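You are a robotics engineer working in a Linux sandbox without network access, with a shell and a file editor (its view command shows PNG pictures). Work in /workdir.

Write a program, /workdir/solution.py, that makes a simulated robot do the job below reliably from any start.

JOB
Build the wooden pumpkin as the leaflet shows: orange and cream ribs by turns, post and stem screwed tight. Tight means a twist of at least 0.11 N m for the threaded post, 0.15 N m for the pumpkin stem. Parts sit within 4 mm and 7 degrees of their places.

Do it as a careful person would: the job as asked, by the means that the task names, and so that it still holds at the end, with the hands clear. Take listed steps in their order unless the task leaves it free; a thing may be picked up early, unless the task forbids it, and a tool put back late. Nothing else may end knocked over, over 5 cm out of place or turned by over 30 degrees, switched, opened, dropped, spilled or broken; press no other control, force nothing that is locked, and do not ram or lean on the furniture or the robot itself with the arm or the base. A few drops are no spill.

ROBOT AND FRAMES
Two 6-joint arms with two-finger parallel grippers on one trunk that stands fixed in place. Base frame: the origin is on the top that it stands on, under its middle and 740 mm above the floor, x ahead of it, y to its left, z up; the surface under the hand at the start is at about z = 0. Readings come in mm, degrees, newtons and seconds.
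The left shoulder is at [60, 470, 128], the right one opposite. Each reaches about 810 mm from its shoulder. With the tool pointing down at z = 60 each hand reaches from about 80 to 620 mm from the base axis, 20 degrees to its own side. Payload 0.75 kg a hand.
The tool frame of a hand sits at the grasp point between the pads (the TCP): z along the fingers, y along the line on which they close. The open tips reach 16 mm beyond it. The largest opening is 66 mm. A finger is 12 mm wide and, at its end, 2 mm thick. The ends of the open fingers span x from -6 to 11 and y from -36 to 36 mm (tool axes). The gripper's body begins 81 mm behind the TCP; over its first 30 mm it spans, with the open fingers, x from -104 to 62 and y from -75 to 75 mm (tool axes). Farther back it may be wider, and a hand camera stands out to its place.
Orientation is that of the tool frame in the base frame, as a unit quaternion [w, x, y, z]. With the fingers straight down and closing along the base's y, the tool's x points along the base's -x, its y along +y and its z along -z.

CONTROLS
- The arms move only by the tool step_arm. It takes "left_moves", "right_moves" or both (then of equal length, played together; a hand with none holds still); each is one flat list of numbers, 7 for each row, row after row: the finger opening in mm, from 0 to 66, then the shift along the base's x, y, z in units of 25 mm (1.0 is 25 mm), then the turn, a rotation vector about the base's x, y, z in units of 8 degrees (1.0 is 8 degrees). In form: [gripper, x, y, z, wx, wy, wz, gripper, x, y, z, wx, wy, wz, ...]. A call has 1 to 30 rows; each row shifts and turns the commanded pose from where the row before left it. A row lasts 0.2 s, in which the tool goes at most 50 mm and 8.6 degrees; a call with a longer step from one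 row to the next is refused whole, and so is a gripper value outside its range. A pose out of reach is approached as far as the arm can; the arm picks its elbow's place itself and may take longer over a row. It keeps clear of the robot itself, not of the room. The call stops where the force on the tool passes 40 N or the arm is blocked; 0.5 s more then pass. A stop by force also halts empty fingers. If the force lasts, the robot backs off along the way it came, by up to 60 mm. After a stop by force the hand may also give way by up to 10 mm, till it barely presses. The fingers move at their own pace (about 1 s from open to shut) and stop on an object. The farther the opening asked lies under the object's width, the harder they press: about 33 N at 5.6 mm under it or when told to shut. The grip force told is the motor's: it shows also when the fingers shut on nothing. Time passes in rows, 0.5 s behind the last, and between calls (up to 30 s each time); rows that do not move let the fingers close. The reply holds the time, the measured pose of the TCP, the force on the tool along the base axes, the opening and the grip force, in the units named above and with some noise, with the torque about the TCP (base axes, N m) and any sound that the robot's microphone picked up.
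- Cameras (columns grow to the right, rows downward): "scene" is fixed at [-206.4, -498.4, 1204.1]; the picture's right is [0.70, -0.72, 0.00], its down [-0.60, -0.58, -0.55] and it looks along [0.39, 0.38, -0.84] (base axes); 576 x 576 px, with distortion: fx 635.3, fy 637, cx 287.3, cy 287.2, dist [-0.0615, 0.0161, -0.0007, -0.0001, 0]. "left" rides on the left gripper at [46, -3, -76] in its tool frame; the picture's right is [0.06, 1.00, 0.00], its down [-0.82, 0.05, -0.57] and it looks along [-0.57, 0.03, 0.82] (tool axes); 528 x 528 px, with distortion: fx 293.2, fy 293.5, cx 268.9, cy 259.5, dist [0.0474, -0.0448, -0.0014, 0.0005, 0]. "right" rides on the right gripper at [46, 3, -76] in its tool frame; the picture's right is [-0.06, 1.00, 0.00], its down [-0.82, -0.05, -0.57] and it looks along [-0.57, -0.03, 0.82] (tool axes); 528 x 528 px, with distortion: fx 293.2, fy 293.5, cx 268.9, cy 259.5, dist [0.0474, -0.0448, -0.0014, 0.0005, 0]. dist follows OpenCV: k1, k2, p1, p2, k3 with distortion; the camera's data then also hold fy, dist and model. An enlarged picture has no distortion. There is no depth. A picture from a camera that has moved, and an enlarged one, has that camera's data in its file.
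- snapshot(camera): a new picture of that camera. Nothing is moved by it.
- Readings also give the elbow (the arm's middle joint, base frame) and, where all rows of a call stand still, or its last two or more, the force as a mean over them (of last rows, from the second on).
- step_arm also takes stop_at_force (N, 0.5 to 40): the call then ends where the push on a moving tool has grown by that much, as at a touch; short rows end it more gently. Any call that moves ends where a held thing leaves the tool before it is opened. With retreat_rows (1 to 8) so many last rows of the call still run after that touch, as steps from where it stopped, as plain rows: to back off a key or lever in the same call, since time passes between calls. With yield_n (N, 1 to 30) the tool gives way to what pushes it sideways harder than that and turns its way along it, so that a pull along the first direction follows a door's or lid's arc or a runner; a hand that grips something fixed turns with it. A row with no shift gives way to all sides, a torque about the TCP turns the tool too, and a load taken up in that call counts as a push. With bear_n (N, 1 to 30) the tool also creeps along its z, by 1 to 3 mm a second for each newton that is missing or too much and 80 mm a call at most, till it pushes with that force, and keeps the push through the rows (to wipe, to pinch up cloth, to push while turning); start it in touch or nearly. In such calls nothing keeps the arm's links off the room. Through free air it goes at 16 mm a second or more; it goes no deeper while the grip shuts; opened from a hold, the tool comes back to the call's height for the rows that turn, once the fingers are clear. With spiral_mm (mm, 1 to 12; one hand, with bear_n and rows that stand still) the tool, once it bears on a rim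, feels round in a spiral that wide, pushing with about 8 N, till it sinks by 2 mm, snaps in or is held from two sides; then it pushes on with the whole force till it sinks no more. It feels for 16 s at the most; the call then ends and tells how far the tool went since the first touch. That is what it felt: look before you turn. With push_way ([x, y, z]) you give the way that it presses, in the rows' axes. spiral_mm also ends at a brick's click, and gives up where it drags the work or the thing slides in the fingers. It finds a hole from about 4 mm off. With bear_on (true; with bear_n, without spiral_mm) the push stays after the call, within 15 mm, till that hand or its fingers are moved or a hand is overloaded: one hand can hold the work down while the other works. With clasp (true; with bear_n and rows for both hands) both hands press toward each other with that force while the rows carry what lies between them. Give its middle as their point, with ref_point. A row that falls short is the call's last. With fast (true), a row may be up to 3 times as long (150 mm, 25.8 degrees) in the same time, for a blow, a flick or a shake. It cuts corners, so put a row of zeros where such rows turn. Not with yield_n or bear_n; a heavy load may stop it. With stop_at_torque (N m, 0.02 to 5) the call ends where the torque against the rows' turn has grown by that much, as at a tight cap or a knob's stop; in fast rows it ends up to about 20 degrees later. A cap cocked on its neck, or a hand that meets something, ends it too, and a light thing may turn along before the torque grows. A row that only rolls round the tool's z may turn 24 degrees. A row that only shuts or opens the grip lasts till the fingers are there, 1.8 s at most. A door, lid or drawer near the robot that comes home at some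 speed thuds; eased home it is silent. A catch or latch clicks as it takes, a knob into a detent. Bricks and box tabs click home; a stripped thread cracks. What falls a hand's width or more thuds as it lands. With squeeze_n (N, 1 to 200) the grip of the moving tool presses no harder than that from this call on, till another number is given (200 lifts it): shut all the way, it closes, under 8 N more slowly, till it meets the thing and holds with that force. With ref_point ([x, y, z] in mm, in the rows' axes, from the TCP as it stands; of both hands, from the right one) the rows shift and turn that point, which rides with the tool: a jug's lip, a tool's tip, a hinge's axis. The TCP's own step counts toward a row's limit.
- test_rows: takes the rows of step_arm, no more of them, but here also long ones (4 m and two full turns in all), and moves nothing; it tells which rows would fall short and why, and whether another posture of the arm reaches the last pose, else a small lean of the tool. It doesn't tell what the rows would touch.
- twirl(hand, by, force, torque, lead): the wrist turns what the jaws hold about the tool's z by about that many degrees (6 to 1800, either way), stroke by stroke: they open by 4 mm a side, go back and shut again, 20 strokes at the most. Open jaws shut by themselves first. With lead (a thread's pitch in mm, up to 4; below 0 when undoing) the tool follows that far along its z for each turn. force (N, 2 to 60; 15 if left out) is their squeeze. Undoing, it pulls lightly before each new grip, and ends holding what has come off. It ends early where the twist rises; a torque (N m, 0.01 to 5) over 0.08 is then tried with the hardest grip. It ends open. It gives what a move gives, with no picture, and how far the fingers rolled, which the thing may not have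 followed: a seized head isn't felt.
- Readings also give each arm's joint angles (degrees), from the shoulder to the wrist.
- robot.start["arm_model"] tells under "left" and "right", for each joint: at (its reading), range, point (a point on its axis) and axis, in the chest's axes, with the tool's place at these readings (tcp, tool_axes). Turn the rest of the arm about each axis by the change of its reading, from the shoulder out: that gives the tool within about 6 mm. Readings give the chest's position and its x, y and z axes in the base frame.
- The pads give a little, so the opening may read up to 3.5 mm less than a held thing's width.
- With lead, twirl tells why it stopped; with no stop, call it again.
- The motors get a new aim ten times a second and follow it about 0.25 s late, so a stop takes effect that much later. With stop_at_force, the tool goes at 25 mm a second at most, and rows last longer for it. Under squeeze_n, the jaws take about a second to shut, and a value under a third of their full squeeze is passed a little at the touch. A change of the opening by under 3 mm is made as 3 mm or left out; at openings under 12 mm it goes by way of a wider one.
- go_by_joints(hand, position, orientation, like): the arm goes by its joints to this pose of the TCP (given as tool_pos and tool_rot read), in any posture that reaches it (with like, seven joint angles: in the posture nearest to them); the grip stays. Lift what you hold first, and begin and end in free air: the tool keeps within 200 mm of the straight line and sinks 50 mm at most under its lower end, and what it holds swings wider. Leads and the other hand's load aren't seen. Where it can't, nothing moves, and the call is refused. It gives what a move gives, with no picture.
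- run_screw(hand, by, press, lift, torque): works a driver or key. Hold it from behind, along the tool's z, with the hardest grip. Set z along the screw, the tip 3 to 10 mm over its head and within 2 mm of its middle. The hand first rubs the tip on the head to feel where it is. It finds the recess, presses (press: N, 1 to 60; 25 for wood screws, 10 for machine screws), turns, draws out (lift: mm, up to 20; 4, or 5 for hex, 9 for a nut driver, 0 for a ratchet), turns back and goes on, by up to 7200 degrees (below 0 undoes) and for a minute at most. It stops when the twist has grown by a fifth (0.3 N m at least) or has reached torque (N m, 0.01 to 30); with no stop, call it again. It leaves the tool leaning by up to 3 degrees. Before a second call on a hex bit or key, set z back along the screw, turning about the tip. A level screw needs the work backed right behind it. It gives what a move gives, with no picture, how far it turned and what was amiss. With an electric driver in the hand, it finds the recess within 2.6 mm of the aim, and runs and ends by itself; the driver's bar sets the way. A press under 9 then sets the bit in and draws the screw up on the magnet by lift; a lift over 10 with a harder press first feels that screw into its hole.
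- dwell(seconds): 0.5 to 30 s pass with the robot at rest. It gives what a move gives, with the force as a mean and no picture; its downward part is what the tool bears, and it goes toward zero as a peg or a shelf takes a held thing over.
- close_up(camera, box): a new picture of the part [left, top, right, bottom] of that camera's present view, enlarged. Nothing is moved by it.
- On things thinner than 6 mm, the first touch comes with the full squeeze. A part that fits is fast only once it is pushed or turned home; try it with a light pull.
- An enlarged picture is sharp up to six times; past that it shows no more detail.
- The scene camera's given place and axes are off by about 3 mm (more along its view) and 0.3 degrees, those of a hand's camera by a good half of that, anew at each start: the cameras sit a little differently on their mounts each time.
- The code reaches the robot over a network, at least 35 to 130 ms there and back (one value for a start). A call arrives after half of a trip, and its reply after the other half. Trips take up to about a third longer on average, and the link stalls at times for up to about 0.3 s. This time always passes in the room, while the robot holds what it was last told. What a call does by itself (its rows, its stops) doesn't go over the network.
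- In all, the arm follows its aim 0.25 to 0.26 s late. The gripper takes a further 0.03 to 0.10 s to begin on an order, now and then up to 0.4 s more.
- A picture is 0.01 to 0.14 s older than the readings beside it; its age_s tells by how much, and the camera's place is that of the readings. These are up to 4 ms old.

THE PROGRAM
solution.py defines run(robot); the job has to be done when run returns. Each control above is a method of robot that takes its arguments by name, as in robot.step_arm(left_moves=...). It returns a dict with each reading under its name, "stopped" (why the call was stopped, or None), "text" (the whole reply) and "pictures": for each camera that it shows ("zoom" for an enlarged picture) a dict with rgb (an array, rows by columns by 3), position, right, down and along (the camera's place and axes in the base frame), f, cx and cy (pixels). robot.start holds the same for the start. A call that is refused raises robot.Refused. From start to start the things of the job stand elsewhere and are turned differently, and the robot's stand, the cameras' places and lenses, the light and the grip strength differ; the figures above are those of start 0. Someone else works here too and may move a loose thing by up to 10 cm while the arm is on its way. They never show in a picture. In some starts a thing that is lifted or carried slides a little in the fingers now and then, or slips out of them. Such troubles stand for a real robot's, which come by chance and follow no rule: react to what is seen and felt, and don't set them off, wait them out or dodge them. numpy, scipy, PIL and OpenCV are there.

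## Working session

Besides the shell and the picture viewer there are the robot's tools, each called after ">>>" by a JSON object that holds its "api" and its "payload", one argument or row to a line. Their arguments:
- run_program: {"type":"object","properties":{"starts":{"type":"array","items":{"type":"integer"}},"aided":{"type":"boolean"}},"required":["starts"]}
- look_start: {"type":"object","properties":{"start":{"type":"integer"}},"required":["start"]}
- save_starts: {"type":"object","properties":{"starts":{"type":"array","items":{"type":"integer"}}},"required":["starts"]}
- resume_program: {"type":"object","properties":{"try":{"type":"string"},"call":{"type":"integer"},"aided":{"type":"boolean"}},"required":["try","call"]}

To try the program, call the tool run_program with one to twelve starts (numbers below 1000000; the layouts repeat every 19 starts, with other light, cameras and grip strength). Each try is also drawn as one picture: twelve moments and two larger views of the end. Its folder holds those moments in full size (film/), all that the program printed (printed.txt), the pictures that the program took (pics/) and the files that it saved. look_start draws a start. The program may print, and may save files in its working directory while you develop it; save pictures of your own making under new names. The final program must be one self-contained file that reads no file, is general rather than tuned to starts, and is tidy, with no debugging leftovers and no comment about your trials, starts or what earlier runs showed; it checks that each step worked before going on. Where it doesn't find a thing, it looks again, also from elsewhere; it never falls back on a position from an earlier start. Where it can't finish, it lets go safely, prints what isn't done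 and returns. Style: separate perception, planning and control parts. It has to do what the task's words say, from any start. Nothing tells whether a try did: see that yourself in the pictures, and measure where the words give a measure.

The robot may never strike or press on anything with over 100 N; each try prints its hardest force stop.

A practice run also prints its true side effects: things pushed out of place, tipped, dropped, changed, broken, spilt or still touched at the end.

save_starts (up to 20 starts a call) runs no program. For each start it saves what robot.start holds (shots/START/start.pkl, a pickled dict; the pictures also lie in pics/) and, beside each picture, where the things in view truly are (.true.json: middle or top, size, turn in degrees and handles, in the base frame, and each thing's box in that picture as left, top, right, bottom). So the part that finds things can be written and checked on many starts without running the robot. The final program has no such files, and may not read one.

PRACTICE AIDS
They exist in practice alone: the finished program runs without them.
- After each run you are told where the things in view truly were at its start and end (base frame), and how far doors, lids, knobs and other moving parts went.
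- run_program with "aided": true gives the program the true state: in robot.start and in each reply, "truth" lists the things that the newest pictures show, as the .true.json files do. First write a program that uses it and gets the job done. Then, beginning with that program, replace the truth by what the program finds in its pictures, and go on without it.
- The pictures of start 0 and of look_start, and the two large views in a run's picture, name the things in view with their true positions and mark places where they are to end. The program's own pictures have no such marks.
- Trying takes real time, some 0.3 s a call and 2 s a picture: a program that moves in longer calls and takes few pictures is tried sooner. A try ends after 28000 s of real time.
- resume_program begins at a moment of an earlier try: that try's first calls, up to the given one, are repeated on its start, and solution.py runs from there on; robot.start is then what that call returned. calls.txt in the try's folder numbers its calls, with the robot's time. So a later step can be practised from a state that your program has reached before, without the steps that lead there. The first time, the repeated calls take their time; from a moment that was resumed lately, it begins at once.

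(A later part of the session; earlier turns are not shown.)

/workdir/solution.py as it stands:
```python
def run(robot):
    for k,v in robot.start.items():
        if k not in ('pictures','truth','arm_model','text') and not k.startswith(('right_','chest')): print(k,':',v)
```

```bash
cd /workdir && cat src/*.py > solution.py && md5sum solution.py old/final_v1.py && awk 'length>120' solution.py && python3 lint.py solution.py; wc -l src/*.py; ls
```

```text
24ed6e9415e57205374e4a3bc50a8350  solution.py
24ed6e9415e57205374e4a3bc50a8350  old/final_v1.py
unused run 2576
undefined set()
    97 src/a_math.py
   155 src/b_shapes.py
    60 src/c_kit.py
   279 src/d_vision.py
   166 src/e_search.py
   170 src/f_world.py
   110 src/g_kinematics.py
   211 src/h_planning.py
   238 src/i_control.py
   320 src/j_eyes.py
   167 src/k_cell.py
   440 src/l_hands.py
   162 src/m_job.py
    10 src/z_run.py
  2585 total
a10.py
a11.py
a12.py
a13.py
a14.py
a15.py
a16.py
a9.py
ba.py
dbg.py
dev.py
e1.py
e2.py
e3.py
ed.py
ev.sh
hull.npy
lint.py
m.jpg
m.png
m1.py
m10.py
m11.py
m12.py
m13.py
m14.py
m15.py
m16.py
m17.py
m18.py
m19.py
m2.py
m20.py
m21.py
m22.py
m23.py
m24.py
m25.py
m3.py
m4.py
m5.py
m6.py
m7.py
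m8.py
m9.py
mk.sh
mont.py
o1.txt
o2.txt
old
p1.py
p10.py
p11.py
p12.py
p2.py
p3.py
p4.py
p5.py
p6.py
p7.py
p8.py
p9.py
pics
plot.py
rep.sh
runs
shots
sl.py
solution.py
src
start0
tr.py
v
vlib.py
vs.py
x1.py
x10.py
x11.py
x12.py
x13.py
x14.py
x15.py
x2.py
x3.py
x4.py
x5.py
x6.py
x7.py
x8.py
x9.py
xlib.py
```

```bash
cd /workdir && cat src/g_kinematics.py src/h_planning.py
```

```text
# =====================================================================================
# Planning: the arm's kinematics
# =====================================================================================

def spins(axis, angles):
    """Poses that turn by these angles about y (axis 1) or z (axis 2)."""
    a, b = (axis + 1) % 3, (axis + 2) % 3
    result = np.zeros(np.shape(angles) + (4, 4))
    result[..., axis, axis] = result[..., 3, 3] = 1
    result[..., a, a] = result[..., b, b] = np.cos(angles * DEG)
    result[..., b, a] = np.sin(angles * DEG)
    result[..., a, b] = -result[..., b, a]
    return result


class Chain:
    """Waist, shoulder, elbow and a three-joint wrist. The methods take one posture or pose, or many."""
    AXES = (2, 1, 1, 2, 1, 2)
    MOST_SWING, LEAST_BEND, LEAST_WRIST_BEND = 74.5, 20.0, 20.0

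    def __init__(self, model, chest):
        used = [k for k, axis in enumerate(model["axis"]) if any(axis)]
        points = np.array(model["point"])[used] + chest
        self.shoulder, self.foot = points[1], np.eye(4)
        waist, lean = bearing(points[4] - points[1]), model["at"][1]
        self.upper = (points[2] - points[1]) @ (turn(z=waist) @ turn(y=lean))[:3, :3] * [1, 0, 1]
        self.fore, self.palm = length(points[4] - points[2]), length(model["tcp"] + chest - points[4])
        self.steps = [shift(*self.shoulder), np.eye(4), shift(*self.upper), shift(z=self.fore), np.eye(4),
                      shift(z=self.palm)]
        self.outward = np.sign(self.shoulder[1])
        self.low, self.high = (np.array(model["range"])[used] + [4, -4]).T
        self.low[0], self.high[0] = -self.MOST_SWING, self.MOST_SWING
        self.low[2], self.low[4] = self.LEAST_BEND, self.LEAST_WRIST_BEND

    def links(self, joints):
        """The poses of the six links; the last one is the tool's."""
        result, link = [], self.foot
        for axis, step, angles in zip(self.AXES, self.steps, np.moveaxis(np.asarray(joints, float), -1, 0)):
            link = link @ step @ spins(axis, angles)
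            result.append(link)
        return np.stack(result, -3)

    def tool(self, joints):
        return self.links(joints)[..., 5, :, :]

    def solve(self, tools):
        """The joints for poses of the tool, with the elbow up. Poses out of reach give a stretched arm."""
        tools = inverse(self.foot) @ tools
        wrist = tools[..., :3, 3] - self.palm * tools[..., :3, 2] - self.shoulder
        upper, crook, span = length(self.upper), np.arctan2(self.upper[0], self.upper[2]), length(wrist)
        bend = np.arccos(np.clip((span ** 2 - upper ** 2 - self.fore ** 2) / (2 * upper * self.fore), -1, 1))
        lean = (np.arctan2(length(wrist[..., :2]), wrist[..., 2])
                - np.arctan2(self.fore * np.sin(bend), upper + self.fore * np.cos(bend)))
        waist = np.arctan2(wrist[..., 1], wrist[..., 0])
        rest = np.swapaxes(spins(2, waist / DEG) @ spins(1, (lean + bend) / DEG), -1, -2) @ tools
        return np.stack([waist, lean - crook, bend + crook, np.arctan2(rest[..., 1, 2], rest[..., 0, 2]),
                         np.arccos(np.clip(rest[..., 2, 2], -1, 1)),
                         np.arctan2(rest[..., 2, 1], -rest[..., 2, 0])], -1) / DEG

    def room(self, joints):
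        """How many degrees the nearest joint is from its limit."""
        return np.minimum(joints - self.low, self.high - joints).min(-1)

    def axes(self, links):
        return np.stack([links[..., k, :3, axis] for k, axis in enumerate(self.AXES)], -2)

    def loads(self, joints):
        """The torque of the arm's weight on each joint, in N m."""
        links = self.links(joints)
        places, result = links[..., :3, 3], 0
        gripper = (places[..., 4, :] + places[..., 5, :]) / 2
        for place, weight, bearers in ((places[..., 2, :], 8, 2), (places[..., 4, :], 6, 3), (gripper, 8, 5)):
            moments = np.cross(place[..., None, :] - places, -weight * UP / 1000)
            result = result + (moments * self.axes(links)).sum(-1) * (np.arange(6) < bearers)
        return result


class Calibration:
    """How an arm truly is: its joints' offsets, their give under load, its camera's mount and the place of its foot."""
    SPREAD = np.array([1e-3, 0.5, 0.5, 3, 3, 3] + [1e-3, 0.025, 0.03, 0.25, 0.25, 1e-3] + [1.7] * 3 + [0.17] * 3
                      + [9, 5, 2.5, 0.2, 0.5, 0.9])

    def __init__(self, nominal, mount):
        self.chain, self.given_mount, self.sightings = copy.copy(nominal), mount, []
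        self.adopt(np.zeros(len(self.SPREAD)))

    def adopt(self, values):
        self.values, self.mount = values, self.given_mount @ from_twist(values[12:18])
        self.chain.foot = shift(*self.chain.shoulder) @ from_twist(values[18:]) @ shift(*-self.chain.shoulder)

    def true(self, read):
        return read + self.values[:6] + self.values[6:12] * self.chain.loads(read)

    def read(self, true):
        guess = true - self.values[:6]
        return guess + true - self.true(guess)

    def learn(self, read, camera, covariance):
        """Fit the arm to all the poses in which its camera has been seen, this one included."""
        weight = np.linalg.inv(np.linalg.cholesky(covariance + np.diag([0.3] * 3 + [0.1] * 3) ** 2))
        self.sightings.append((read, inverse(camera), weight))

        def misfits(values):
            self.adopt(values * self.SPREAD)
            return np.concatenate([values] + [weight @ to_twist(back @ self.chain.tool(self.true(read)) @ self.mount)
                                              for read, back, weight in self.sightings])

        misfits(least_squares(misfits, self.values / self.SPREAD, loss="soft_l1", f_scale=2.5, max_nfev=12).x)


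# =====================================================================================
# Planning: clear paths, viewpoints and grasps
# =====================================================================================

LEVERS = np.array([8.0, 8.0, 7.0, 3.5, 4.5, 2.0])


def hand_balls(opening):
    """The gripper as balls (x, y, z, radius) in the tool frame."""
    finger = FINGER + [0, opening / 2, 0, 0]
    return np.r_[PALM, finger, finger * [1, -1, 1, 1]]


def placed(balls, places):
    """The balls in each of these poses."""
    middles = balls[:, :3] @ np.swapaxes(places[..., :3, :3], -1, -2) + places[..., None, :3, 3]
    return np.concatenate([middles, np.broadcast_to(balls[:, 3:], middles.shape[:-1] + (1,))], -1)


def arm_balls(chain, joints, opening):
    links = chain.links(joints)
    return np.concatenate([placed(UPPER_ARM, links[..., 1, :, :]), placed(FOREARM, links[..., 2, :, :]),
                           placed(hand_balls(opening), links[..., 5, :, :])], -2)


def gaps(balls, others):
    """The least gap between each set of balls and the other set, or the other sets one by one."""
    squares = ((balls[..., :3] ** 2).sum(-1)[..., None] + (others[..., :3] ** 2).sum(-1)[..., None, :]
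               - 2 * balls[..., :3] @ np.swapaxes(others[..., :3], -1, -2))
    return (np.sqrt(np.maximum(squares, 0)) - balls[..., 3:] - others[..., None, :, 3]).min((-1, -2))


def travel_length(joints):
    """About how far the hand goes when the joints change by so much."""
    return length(joints * LEVERS)


def between(start, goal, step):
    count = int(travel_length(goal - start) / step) + 2
    return start + np.linspace(0, 1, count)[:, None] * (goal - start)


class Space:
    """The room that an arm has among some bodies and the other arm's balls, with the points of its load."""
    FAR, MARGIN = 40.0, 22.0
    TABLE_WIDTH, TABLE_DEPTH, SIDE_HEIGHT, FLOOR = 590.0, 740.0, 230.0, -4.0

    def __init__(self, chain, opening, bodies, others, load=np.zeros((0, 3))):
        self.chain, self.opening, self.others = chain, opening, others
        self.load = np.c_[load, np.ones(len(load))]
        self.bodies = [(body.shape, inverse(body.world()), carry(body.world(), body.shape.middle)) for body in bodies]

    def clearance(self, joints):
        joints = np.atleast_2d(joints)
        load = placed(self.load, self.chain.tool(joints))
        balls = np.concatenate([arm_balls(self.chain, joints, self.opening), load], 1)
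        upper, balls = balls[:, :len(UPPER_ARM)], balls[:, len(UPPER_ARM):]
        x, y, z, radius = np.moveaxis(balls, -1, 0)
        sides = np.maximum(self.TABLE_WIDTH - np.abs(y), z - self.SIDE_HEIGHT)
        room = np.minimum(np.min([z - self.FLOOR, self.TABLE_DEPTH - x, sides], 0) - radius, self.FAR)
        for shape, into, middle in self.bodies:
            near = length(balls[..., :3] - middle) - radius - shape.radius < room
            if near.any():
                room[near] = np.minimum(room[near], shape.distance(carry(into, balls[near, :3])) - radius[near])
        room = np.minimum(room.min(1), gaps(balls[:, len(FOREARM):], upper))
        return np.minimum(room, gaps(balls, self.others)) if len(self.others) else room

    def path(self, start, goal, random):
        """Postures from start to goal that keep clear, less so near cramped ends; None if none are found."""
        ends = np.array([start, goal])
        end_room = self.clearance(ends) - 2

        def clear(one, other):
            for joints in (between(one, other, 45.0), between(one, other, 8.0)):
                need = (end_room + 0.12 * travel_length(joints[:, None] - ends)).min(1)
                if (self.clearance(joints) < np.minimum(need, self.MARGIN)).any():
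                    return False
            return True

        corners = [start, goal] if clear(start, goal) else self._explore(start, goal, clear, random)
        if corners is None:
            return None
        for _ in range(30 if len(corners) > 2 else 0):
            dense = [joints for pair in zip(corners, corners[1:]) for joints in between(*pair, 60.0)[:-1]] + [goal]
            one, other = sorted(random.integers(len(dense), size=2))
            if other > one + 1 and clear(dense[one], dense[other]):
                corners = dense[:one + 1] + dense[other:]
        return np.concatenate([between(*pair, 4.0)[:-1] for pair in zip(corners, corners[1:])] + [[goal]])

    def _explore(self, start, goal, clear, random):
        """Grow trees of clear moves from both ends till they meet."""
        trees = [[(start, None)], [(goal, None)]]

        def nearest(tree, joints):
            return tree[np.argmin(travel_length(np.array([node[0] for node in tree]) - joints))]

        def branch(node):
            return [] if node is None else [node[0]] + branch(node[1])

        for count in range(900):
            tree, other = trees[count % 2], trees[1 - count % 2]
            aim = tree[random.integers(len(tree))][0] + random.normal(size=6) * random.choice([15, 50, 120]) / LEVERS
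            aim = np.clip(aim + random.random() * np.array([0, -14, 5, 0, 9, 0]), self.chain.low, self.chain.high)
            parent = nearest(tree, aim)
            if clear(parent[0], aim):
                tree.append((aim, parent))
                meeting = nearest(other, aim)
                if clear(aim, meeting[0]):
                    corners = branch(tree[-1])[::-1] + branch(meeting)
                    return corners[::-1] if count % 2 else corners
        return None


def straight(chain, start, goal):
    """Postures that take the tool along the straight line between two poses."""
    twist = to_twist(inverse(start) @ goal)
    parts = np.linspace(0, 1, int(length(twist) / 2) + 2)
    return chain.solve(np.array([start @ from_twist(part * twist) for part in parts]))


def strain(chain, joints):
    """A cost that grows toward the joints' limits and is infinite beyond them."""
    room = chain.room(joints)
    return np.where(room < 0, np.inf, (np.maximum(18 - room, 0) / 10) ** 2)


def viewpoints(chain, mount, target, distances, elevations, rolls=(0,)):
    """The postures in which the hand's camera has the target just beyond the open fingers, and the tool's poses."""
    tools = np.array([
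        shift(*target) @ turn(z=heading) @ turn(y=90 + elevation) @ turn(z=roll) @ shift(z=-distance) @ turn(y=12)
        @ shift(*-mount[:3, 3]) for heading in range(0, 360, 15) for elevation in elevations
        for distance in distances for roll in rolls])
    joints = chain.solve(tools)
    reached = chain.room(joints) > 3
    return joints[reached], tools[reached]


def opening_for(grasp):
    return min(OPEN, grasp.width + 20)


Hold = namedtuple("Hold", "cost grasp place joints")
BACK_OFF = shift(z=-42)


def holds(chain, kind, grasps, places, rise):
    """For each grasp, the ways that an arm can hold a part at one of the places, come there and lift it; best first."""
    places = np.array([place @ spin for place in places for spin in kind.turns])
    tools = places[None] @ np.array([grasp.place for grasp in grasps])[:, None]
    joints = chain.solve(np.array([tools, tools @ BACK_OFF, shift(z=rise) @ tools]))
    costs = strain(chain, joints).mean(0) + (joints[0, ..., 5] / 130) ** 2 + (joints[0, ..., 3] / 100) ** 2
    costs[np.abs(joints - joints[0]).max((0, -1)) > 45] = np.inf
    return [[Hold(costs[g, p], grasp, places[p], joints[:, g, p]) for p in np.argsort(costs[g]) if costs[g, p] < np.inf]
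            for g, grasp in enumerate(grasps)]


def shuts_freely(hold, bodies):
    """Whether the fingertips meet none of these bodies on their way to the part."""
    grasp = hold.grasp
    way = [(0, side * y, z) for y in np.linspace(grasp.width, opening_for(grasp), 5) / 2
           for side in (1, -1) for z in (0, 7, 14)]
    return distances_to(bodies, carry(hold.place @ grasp.place, way)).min() > -1.5


def clear_hold(choices, chain, bodies):
    """The best of some holds, all with one grasp. The less room the hand has, the more a hold costs."""
    if not choices:
        return None
    space = Space(chain, opening_for(choices[0].grasp), bodies, ())
    room = space.clearance(np.concatenate([hold.joints[:2] for hold in choices])).reshape(-1, 2).min(1)
    clear = sorted((hold._replace(cost=hold.cost + (max(0, 9 - gap) / 4) ** 2)
                    for hold, gap in zip(choices, room) if gap > -3), key=first)
    return next((hold for hold in clear if shuts_freely(hold, bodies)), None)


def leave_room(given, taken):
    """Whether two hands can hold a part by these grasps, come there and leave."""
    hands = [placed(hand_balls(opening_for(grasp)), np.array([grasp.place, grasp.place @ BACK_OFF])).reshape(-1, 4)
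             for grasp in (given, taken)]
    return gaps(*hands) > 3


def meetings(giver, given, taker, taken, random):
    """Postures in which two arms hold one part by the grasps `given` and `taken`, and drawn back; best first."""
    places = np.tile(np.eye(4), (6000, 1, 1))
    places[:, :3, :3] = Rotation.random(len(places), random_state=random).as_matrix()
    places[:, :3, 3] = random.uniform((260, -120, 260), (430, 120, 380), (len(places), 3))
    places = places @ inverse(taken.place)
    giving, taking = (chain.solve(np.array([places @ grasp.place, places @ grasp.place @ BACK_OFF @ BACK_OFF]))
                      for chain, grasp in ((giver, given), (taker, taken)))
    costs = sum(strain(chain, joints).sum(0) + (joints[0, :, 3:] ** 2 / [100 ** 2, 200 ** 2, 130 ** 2]).sum(1)
                + np.where(np.abs(joints[1] - joints[0]).max(1) > 45, np.inf, 0)
                for chain, joints in ((giver, giving), (taker, taking)))
    return [(giving[:, k], taking[:, k]) for k in np.argsort(costs)[:60] if costs[k] < np.inf]


def parking_postures(chain, eye, count=3):
    """Raised postures that hide little of the table from an eye; each shows most of what the ones before hide."""
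    postures = np.array([(chain.outward * swing, lean, 68 - lean, 0, 100, 0)
                         for swing in (0, 25, 45, 62) for lean in (-40, -15, 5)], float)
    points = np.concatenate([ground_spots((330, 0), (230, 460), 25) + height * UP for height in (0, 120)])
    weights = 1 + 4 * (length(points[:, :2] - (240, -30)) < 150)
    hidden = np.array([Blockers(balls=arm_balls(chain, joints, OPEN)).hide(points, eye) for joints in postures])
    chosen, unseen = [], np.ones(len(points), bool)
    for _ in range(count):
        costs = hidden @ (weights * (unseen + 0.05)) + 3 * np.abs(np.abs(postures[:, 0]) - 25) / 25
        chosen.append(next(k for k in np.argsort(costs) if k not in chosen))
        unseen &= hidden[chosen[-1]]
    return postures[chosen]
```

```bash
cd /workdir && cat src/i_control.py src/k_cell.py
```

```text
# =====================================================================================
# Control: moving one arm
# =====================================================================================

class Trouble(Exception):
    """A step did not work."""


class Stop(Trouble):
    """The robot has ended a move early."""


class Arm:
    """Moves one arm. Poses and postures are true ones; the joints' play is taken up ahead of each move."""
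    USUAL_PLAY = np.array([0.25, 0.5, 0.3, 0.05, 0.05, 0.2])
    SAG = np.array([0, 0.14, 0.13, 0.5, 0.5, 0])
    SHIFTS = np.mgrid[-1:1.01:0.2, -1:1.01:0.2, -1:1.01:0.2].reshape(3, -1).T
    ROWS, ROW_MM, ROW_DEGREES = 30, 34.0, 7.0

    def __init__(self, robot, side):
        self.robot, self.side, start = robot, side, robot.start
        self.nominal = Chain(start["arm_model"][side], np.array(start["chest position"]))
        mount = inverse(self._read_pose(start)) @ picture_pose(start["pictures"][side])
        self.calibration = Calibration(self.nominal, mount)
        self.chain, self.tool, self.fix = self.calibration.chain, Frame(np.eye(4)), np.eye(4)
        self.pads, self.eye = Frame(np.eye(4), self.tool), Frame(np.eye(4), self.tool)
        self.part = self.grasp = None
        self.opening, self.most_play = OPEN, self.USUAL_PLAY
        self._note(start)
        self._rebase()

    def _read_pose(self, reply):
        w, x, y, z = reply[f"{self.side}_tool_rot"]
        return pose(Rotation.from_quat([x, y, z, w]).as_matrix(), reply[f"{self.side}_tool_pos"])

    def _note(self, reply):
        self.gap = reply[f"{self.side}_opening"]
        self.read = self.nominal.solve(self._read_pose(reply))
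        self.refresh()

    def _rebase(self):
        """Guess the robot's command, which was set anew, from the readings."""
        self.command, self.in_step = self.read - self.SAG * self.chain.loads(self.read), False
        self.wanted, self.play, self.owed = self.read, np.zeros(6), np.zeros(6)

    def fall_in_step(self):
        """Make the guessed command the robot's own, so that single joints can be moved alone. Needs free air."""
        if not self.in_step:
            self._rebase()
            tool = self.nominal.tool(self.command)
            try:
                self._note(self.robot.go_by_joints(
                    hand=self.side, position=tool[:3, 3].tolist(), like=np.insert(self.command, 2, 0).tolist(),
                    orientation=np.roll(Rotation.from_matrix(tool[:3, :3]).as_quat(), 1).tolist()))
                self.in_step = True
            except self.robot.Refused:
                pass

    def refresh(self):
        self.joints = self.calibration.true(self.read)
        self.tool.local, self.eye.local = self.fix @ self.chain.tool(self.joints), self.calibration.mount

    def keep_fit(self):
        """Keep what a fit has found of the tool's pose, for the moves nearby."""
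        self.fix = self.tool.local @ inverse(self.chain.tool(self.joints))

    def balls(self):
        balls = arm_balls(self.chain, self.joints, self.gap)
        return placed(balls, self.fix)

    def follow(self, path, room=None, pace=1.0):
        """Go through a dense row of postures, slowly at its ends and where there is little room."""
        tools = self.chain.tool(path)
        turns = Rotation.from_matrix(tools[1:, :3, :3] @ np.swapaxes(tools[:-1, :3, :3], 1, 2)).magnitude() / DEG
        steps = np.maximum(length(np.diff(tools[:, :3, 3], axis=0)), turns * self.ROW_MM / self.ROW_DEGREES) + 1e-6
        gone = np.cumsum(steps) - steps / 2
        speeds = np.minimum(pace * self.ROW_MM, 4 + 0.6 * np.minimum(gone, steps.sum() - gone))
        if room is not None:
            speeds = np.minimum(speeds, np.maximum(6, 1.1 * minimum_filter1d(room, 15)[1:]))
        times = np.r_[0, np.cumsum(steps / speeds)]
        moments = np.linspace(0, times[-1], int(times[-1]) + 2)[1:]
        postures = self.calibration.read(np.array([np.interp(moments, times, joint) for joint in path.T]).T)
        self.ease()
        for group in np.array_split(postures, 1 + len(postures) // (self.ROWS - 1)):
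            self._play([self._row(posture) for posture in group] + [self._row(group[-1])])

    def _row(self, wanted):
        play = np.clip(self.play + 6 * (wanted - self.wanted), -self.most_play, self.most_play)
        command = self.command + wanted - self.wanted + play - self.play
        self.wanted, self.play = wanted, play
        return self._row_to(command)

    def _row_to(self, command):
        before, after = self.nominal.tool([self.command, command])
        self.command = command
        spin = Rotation.from_matrix(after[:3, :3] @ before[:3, :3].T).as_rotvec() / DEG
        return [self.opening, *(after[:3, 3] - before[:3, 3]) / 25, *spin / 8]

    def _play(self, rows):
        try:
            reply = self.robot.step_arm(**{f"{self.side}_moves": [float(value) for row in rows for value in row]})
        except self.robot.Refused as refusal:
            self._rebase()
            raise Trouble(f"the {self.side} arm refused a move: {refusal}") from None
        self._note(reply)
        short = any("out of reach" in key for key in reply)
        if reply["stopped"] or short:
            self._rebase()
        if self.part and not self.holding():
            raise Trouble(f"the {self.part.name} slipped out of the {self.side} hand")
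        if reply["stopped"] or short:
            raise Stop(f"the {self.side} arm stopped: {reply['stopped'] or 'out of reach'}")
        return reply

    def holding(self):
        return self.gap > self.grasp.width - max(3.5, 0.3 * self.grasp.width)

    def grip(self, opening):
        if opening != self.opening:
            self.opening = opening
            self._play([[opening, 0, 0, 0, 0, 0, 0]])

    def take(self, part, grasp):
        """Shut the fingers on a part, which rides on the hand from then on."""
        self.grip(0.0)
        self.grasp = grasp
        if not self.holding() or self.gap > grasp.width + 3:
            self.grip(opening_for(grasp))
            raise Trouble(f"the {self.side} hand missed the {part.name}")
        self.part, self.pads.local = part, np.eye(4)
        part.frame.parent, part.frame.local = self.pads, inverse(grasp.place)

    def let_go(self):
        self.part = None
        self.grip(opening_for(self.grasp))

    def in_hand(self):
        """The pose of the held part in the tool frame."""
        return self.pads.local @ self.part.frame.local

    def held_grasp(self):
        return self.grasp._replace(place=inverse(self.in_hand()))

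    def slide(self, place, pace=0.4):
        """Take the tool straight to a pose."""
        path = straight(self.chain, self.chain.tool(self.joints), inverse(self.fix) @ place)
        room = self.chain.room(path)
        if room.min() < min(room[0], -2.5) or np.abs(np.diff(path, axis=0)).max() > 20:
            raise Trouble(f"the {self.side} arm can't go straight there")
        self.follow(path, pace=pace)

    def _joint_slopes(self):
        """How far the commanded joints turn for each mm that the command shifts."""
        start = self.nominal.tool(self.command)
        return self.nominal.solve(np.array([shift(*way) @ start for way in np.eye(3)])) - self.command

    def _point_slopes(self, point):
        """How far a point of the tool goes for each degree of each joint."""
        links = self.chain.links(self.joints)
        return np.cross(self.chain.axes(links), carry(links[5], point) - links[:, :3, 3]) * DEG

    def _shift_command(self, by):
        self.command = self.nominal.solve(shift(*by) @ self.nominal.tool(self.command))
        self._play([[self.opening, *by / 25, 0, 0, 0], [self.opening] + [0] * 6])
        self.wanted = self.read

    def creep(self, step, point=(0, 0, 0), free=False):
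        """Shift a point of the tool by a few mm, by that shift of the command which gets it there despite the play.

        What a blocked tool fails to do is owed, and makes it press. In `free` air the step tells how large the play is.
        """
        joint_slopes, point_slopes, by = self._joint_slopes(), self._point_slopes(point), np.array(step, float)
        for span in (10, 2):
            shifts = by + span * self.SHIFTS
            strains = self.play + shifts @ joint_slopes
            moves = strains - np.clip(strains, -self.most_play, self.most_play)
            best = np.argmin(length(moves @ point_slopes - step) ** 2 + 0.004 * length(shifts - step) ** 2)
            by = shifts[best]
        before, swing = self.read, (strains[best] - moves[best] - self.play) / self.most_play
        self.play = strains[best] - moves[best]
        self._shift_command(by)
        short = moves[best] - (self.read - before)
        blocked = not free and (self.read - before) @ point_slopes @ step < 0.5 * length(step) ** 2
        self.owed = (self.owed + short) * blocked
        if free:
            self.play = self.play / self.most_play
            self.most_play = np.clip(self.most_play + 0.5 * short * swing / (swing ** 2 + 2), 0.03, 1.0)
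            self.play = self.play * self.most_play

    def overtravel(self):
        """How many mm lower the tool would be if nothing held it up."""
        return -self.owed @ self._point_slopes((0, 0, 0))[:, 2]

    def touch_down(self, most=9.0):
        """Go on along the fingers till their tips rest lightly on something."""
        start = self.tool.world()
        for depth in np.arange(1.5, most + 1, 1.5):
            miss = carry(start, depth * UP) - self.tool.world()[:3, 3]
            self.creep(miss * min(1, 2 / length(miss)))
            if self.overtravel() > 2:
                break
        self.ease()

    def ease(self):
        """Take most of the pressure off."""
        by, strain = -0.5 * self.owed @ self._point_slopes((0, 0, 0)), self.play + self.owed
        self.owed, self.wanted = np.zeros(6), self.read
        if length(by) > 1.5:
            self.play = np.clip(strain + by @ self._joint_slopes(), -self.most_play, self.most_play)
            self._shift_command(by)

    def roll(self, to, step=20.0):
        """Turn the last joint alone to an angle. Gives the torque that it then bears, friction included."""
        count = int(abs(to - self.command[5]) / step) + 1
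        commands = [np.r_[self.command[:5], angle] for angle in np.linspace(self.command[5], to, count + 1)[1:]]
        reply = self._play([[self.opening, 0, 0, 0, *self._row_to(command)[4:]] for command in commands])
        return -self.tool.world()[:3, 2] @ reply[f"{self.side}_ft_torque"]

    def glide(self, goal, point=(0, 0, 0), within=0.6, stride=3.0, free=True):
        """Take a point of the tool to a goal nearby, in small steps on the straight line, unless it is held up."""
        start = carry(self.tool.world(), point)
        count = int(length(goal - start) / stride) + 1
        for part in [*np.arange(1, count) / count, *np.ones(6)]:
            miss = start + part * (goal - start) - carry(self.tool.world(), point)
            if part == 1 and length(miss * [1, 1, 0.5]) < within:
                return
            self.creep(miss * min(1, 1.5 * stride / length(miss)), point, free)
            if self.overtravel() > 3:
                return

    def settle(self, place, point=(0, 0, 0), within=0.6):
        """Bring the tool to a pose nearby, most precisely at one of its points."""
        off = to_twist(inverse(self.tool.world()) @ place)
        if length(off[3:]) > 1.3 or length(off[:3]) > 12:
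            self.slide(place, pace=0.25)
        self.glide(carry(place, point), point, within, stride=6.0)


# =====================================================================================
# Control: the two arms among the things
# =====================================================================================

def from_above(ways):
    return ways[:, 2] ** 4


def from_side(ways):
    return length(ways[:, :2])


class Cell:
    """Moves the arms clear of all things and of each other, and takes them where they can see."""
    LOOKOUTS = [(x, y * side) for x, y in ((230, 130), (430, 130), (430, 380), (210, 330)) for side in (1, -1)]

    def __init__(self, robot):
        self.arms = [Arm(robot, side) for side in ("left", "right")]
        self.world = World([arm.chain.shoulder for arm in self.arms])
        self.eyes = Eyes(robot, self.world, self.arms)
        self.parks = {arm: parking_postures(arm.chain, self.eyes.scene.lens.eye()) for arm in self.arms}
        self.random = np.random.default_rng(0)

    def other(self, arm):
        return self.arms[1 - self.arms.index(arm)]

    @staticmethod
    def nearest(arms, point):
        return min(arms, key=lambda arm: length(arm.chain.shoulder[:2] - point[:2]))

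    def space(self, arm, others=None):
        load = carry(arm.in_hand(), arm.part.kind.points) if arm.part else np.zeros((0, 3))
        return Space(arm.chain, arm.gap, self.world.bodies(without=[arm.part]),
                     self.other(arm).balls() if others is None else others, load)

    def go(self, arm, goal):
        """Take an arm to a posture if there is a clear way; say whether there is."""
        arm.fall_in_step()
        if travel_length(goal - arm.joints) < 15:
            return True
        space = self.space(arm)
        path = space.path(arm.joints, goal, self.random)
        if path is not None:
            arm.fix = np.eye(4)
            arm.follow(path, space.clearance(path))
        return path is not None

    def park(self, arm, choice=0):
        """Take an arm up and out to its side; with a load it stays over the table."""
        goals = np.roll(self.parks[arm], -choice, 0)
        if arm.part:
            goals[:, 0] = -15 * arm.chain.outward
        if not any(self.go(arm, goal) for goal in goals):
            raise Trouble(f"the {arm.side} arm finds no clear way")

    def travel(self, arm, goal):
        """Take an arm to a posture. The other one, if it is empty, makes way."""
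        other = self.other(arm)
        if other.part or gaps(arm_balls(arm.chain, goal, arm.gap), other.balls()) > Space.MARGIN:
            if self.go(arm, goal):
                return
        if not other.part:
            self.park(other)
            if self.go(arm, goal):
                return
        raise Trouble(f"the {arm.side} arm finds no clear way")

    def vantages(self, arm, points, near, others=None, facing=None, distances=(180, 230, 300)):
        """Postures from which the arm's camera sees the points, best first.

        They should be `near` a posture, clear of the balls `others`, and look a way that `facing` rates highly.
        """
        target, mount = points.mean(0), arm.calibration.mount
        joints, tools = viewpoints(arm.chain, mount, target, distances, (20, 35, 50, 65, 80))
        room = self.space(arm, others).clearance(joints) if len(joints) else np.zeros(0)
        joints, eyes = joints[room > 25], (tools @ mount)[room > 25, :3, 3]
        blockers = Blockers(self.world.bodies(), self.other(arm).balls())
        shown = np.array([1 - blockers.hide(points, eye).mean() for eye in eyes])
        scores = shown * (230 / length(eyes - target)) ** 0.5
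        if facing is not None:
            scores *= 0.3 + facing(unit(target - eyes))
        return joints[np.argsort(travel_length(joints - near) / 4000 + strain(arm.chain, joints) / 30 - scores)]

    def look_toward(self, arm, points, **wishes):
        """Take an empty hand to its best vantage on some points; say whether it has one."""
        vantages = self.vantages(arm, points, arm.joints, **wishes)
        if len(vantages):
            arm.grip(OPEN)
            self.travel(arm, vantages[0])
        return len(vantages) > 0

    def survey(self):
        """Find the things on the table, and learn how the arms and cameras truly stand."""
        for arm in self.arms:
            self.park(arm)
        self.eyes.note_leaflet()
        self.search_by_scene()
        if self.world.base in self.world.missing:
            raise Trouble("the base is not to be seen")
        for arm in self.arms:
            self.calibrate(arm)
        if not self.eyes.aim_scene():
            raise Trouble("the base is not where it was")
        self.take_stock()

    def calibrate(self, arm, wanted=6):
        """Look at the base in postures that differ much."""
        base = self.world.base
        joints, tools = viewpoints(arm.chain, arm.calibration.mount, base.world()[:3, 3], (240, 290),
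                                   (45, 60, 75), (-60, 0, 60))
        good = (self.space(arm).clearance(joints) > 35) & (arm.chain.room(joints) > 8)
        joints, steepness = joints[good], -(tools @ arm.calibration.mount)[good, 2, 2]
        merits, apart = steepness - length(joints[:, 3:]) / 1000, np.full(len(joints), np.inf)
        arm.calibration.sightings.clear()
        for _ in range(2 * wanted):
            goal = joints[np.argmax(merits)]
            self.travel(arm, goal)
            if self.eyes.sight_base(arm) and len(arm.calibration.sightings) == wanted:
                return self.park(arm)
            merits = apart = np.minimum(apart, length((joints - goal) * [2, 2, 2, 1, 1.5, 0.6]))
        raise Trouble(f"the {arm.side} hand's camera does not show the base")

    def take_stock(self):
        """See that the things on the table are still where they were, and look for those that are not.

        A stray part is too small for the scene camera to tell how it lies, so a hand's camera has to see it too.
        """
        world, eyes = self.world, self.eyes
        for thing in world.standing():
            if thing not in world.missing and not thing.askew and eyes.in_sight(thing):
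                if not eyes.confirm([eyes.scene], thing, [thing.world()]):
                    world.lose(thing)
        strays = [thing for thing in world.missing if thing.kind.grasps]
        self.search_by_scene()
        for part in set(strays) & set(world.standing()):
            world.lose(part)
        self.search_by_hands()
        self.search_by_scene()

    def search_by_scene(self):
        """Look for missing things with the scene camera, and with the arms out of its way in several postures."""
        for choice in range(3):
            if self.world.missing:
                for arm in self.arms:
                    self.park(arm, choice)
                self.eyes.find(self.eyes.scene)

    def search_by_hands(self):
        """Look for missing things from above: where they were last seen, and then all over the table."""
        free = [arm for arm in self.arms if not arm.part]
        for middle in [thing.world()[:2, 3] for thing in self.world.missing] + self.LOOKOUTS:
            if self.world.missing and free:
                arm = self.nearest(free, middle)
                for joints in self.lookouts(arm, middle)[:1]:
                    arm.grip(OPEN)
                    self.travel(arm, joints)
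                    self.eyes.find(self.eyes.cameras[arm], (middle, (190, 190)))

    def lookouts(self, arm, middle):
        """Good postures, in a chance order, for looking at a part of the table along with the scene camera."""
        spots, eye = ground_spots(middle, (60, 60), 30) + 50 * UP, self.eyes.scene.lens.eye()
        joints = self.vantages(arm, spots, arm.joints, distances=(300, 360),
                               facing=lambda ways: length(np.cross(ways, unit(spots[0] - eye))) * -ways[:, 2])
        hidden = [Blockers(balls=arm_balls(arm.chain, posture, OPEN)).hide(spots, eye).mean() for posture in joints]
        return joints[np.argsort(hidden + np.arange(len(joints)) / 60 + 0.15 * self.random.random(len(joints)))]
```

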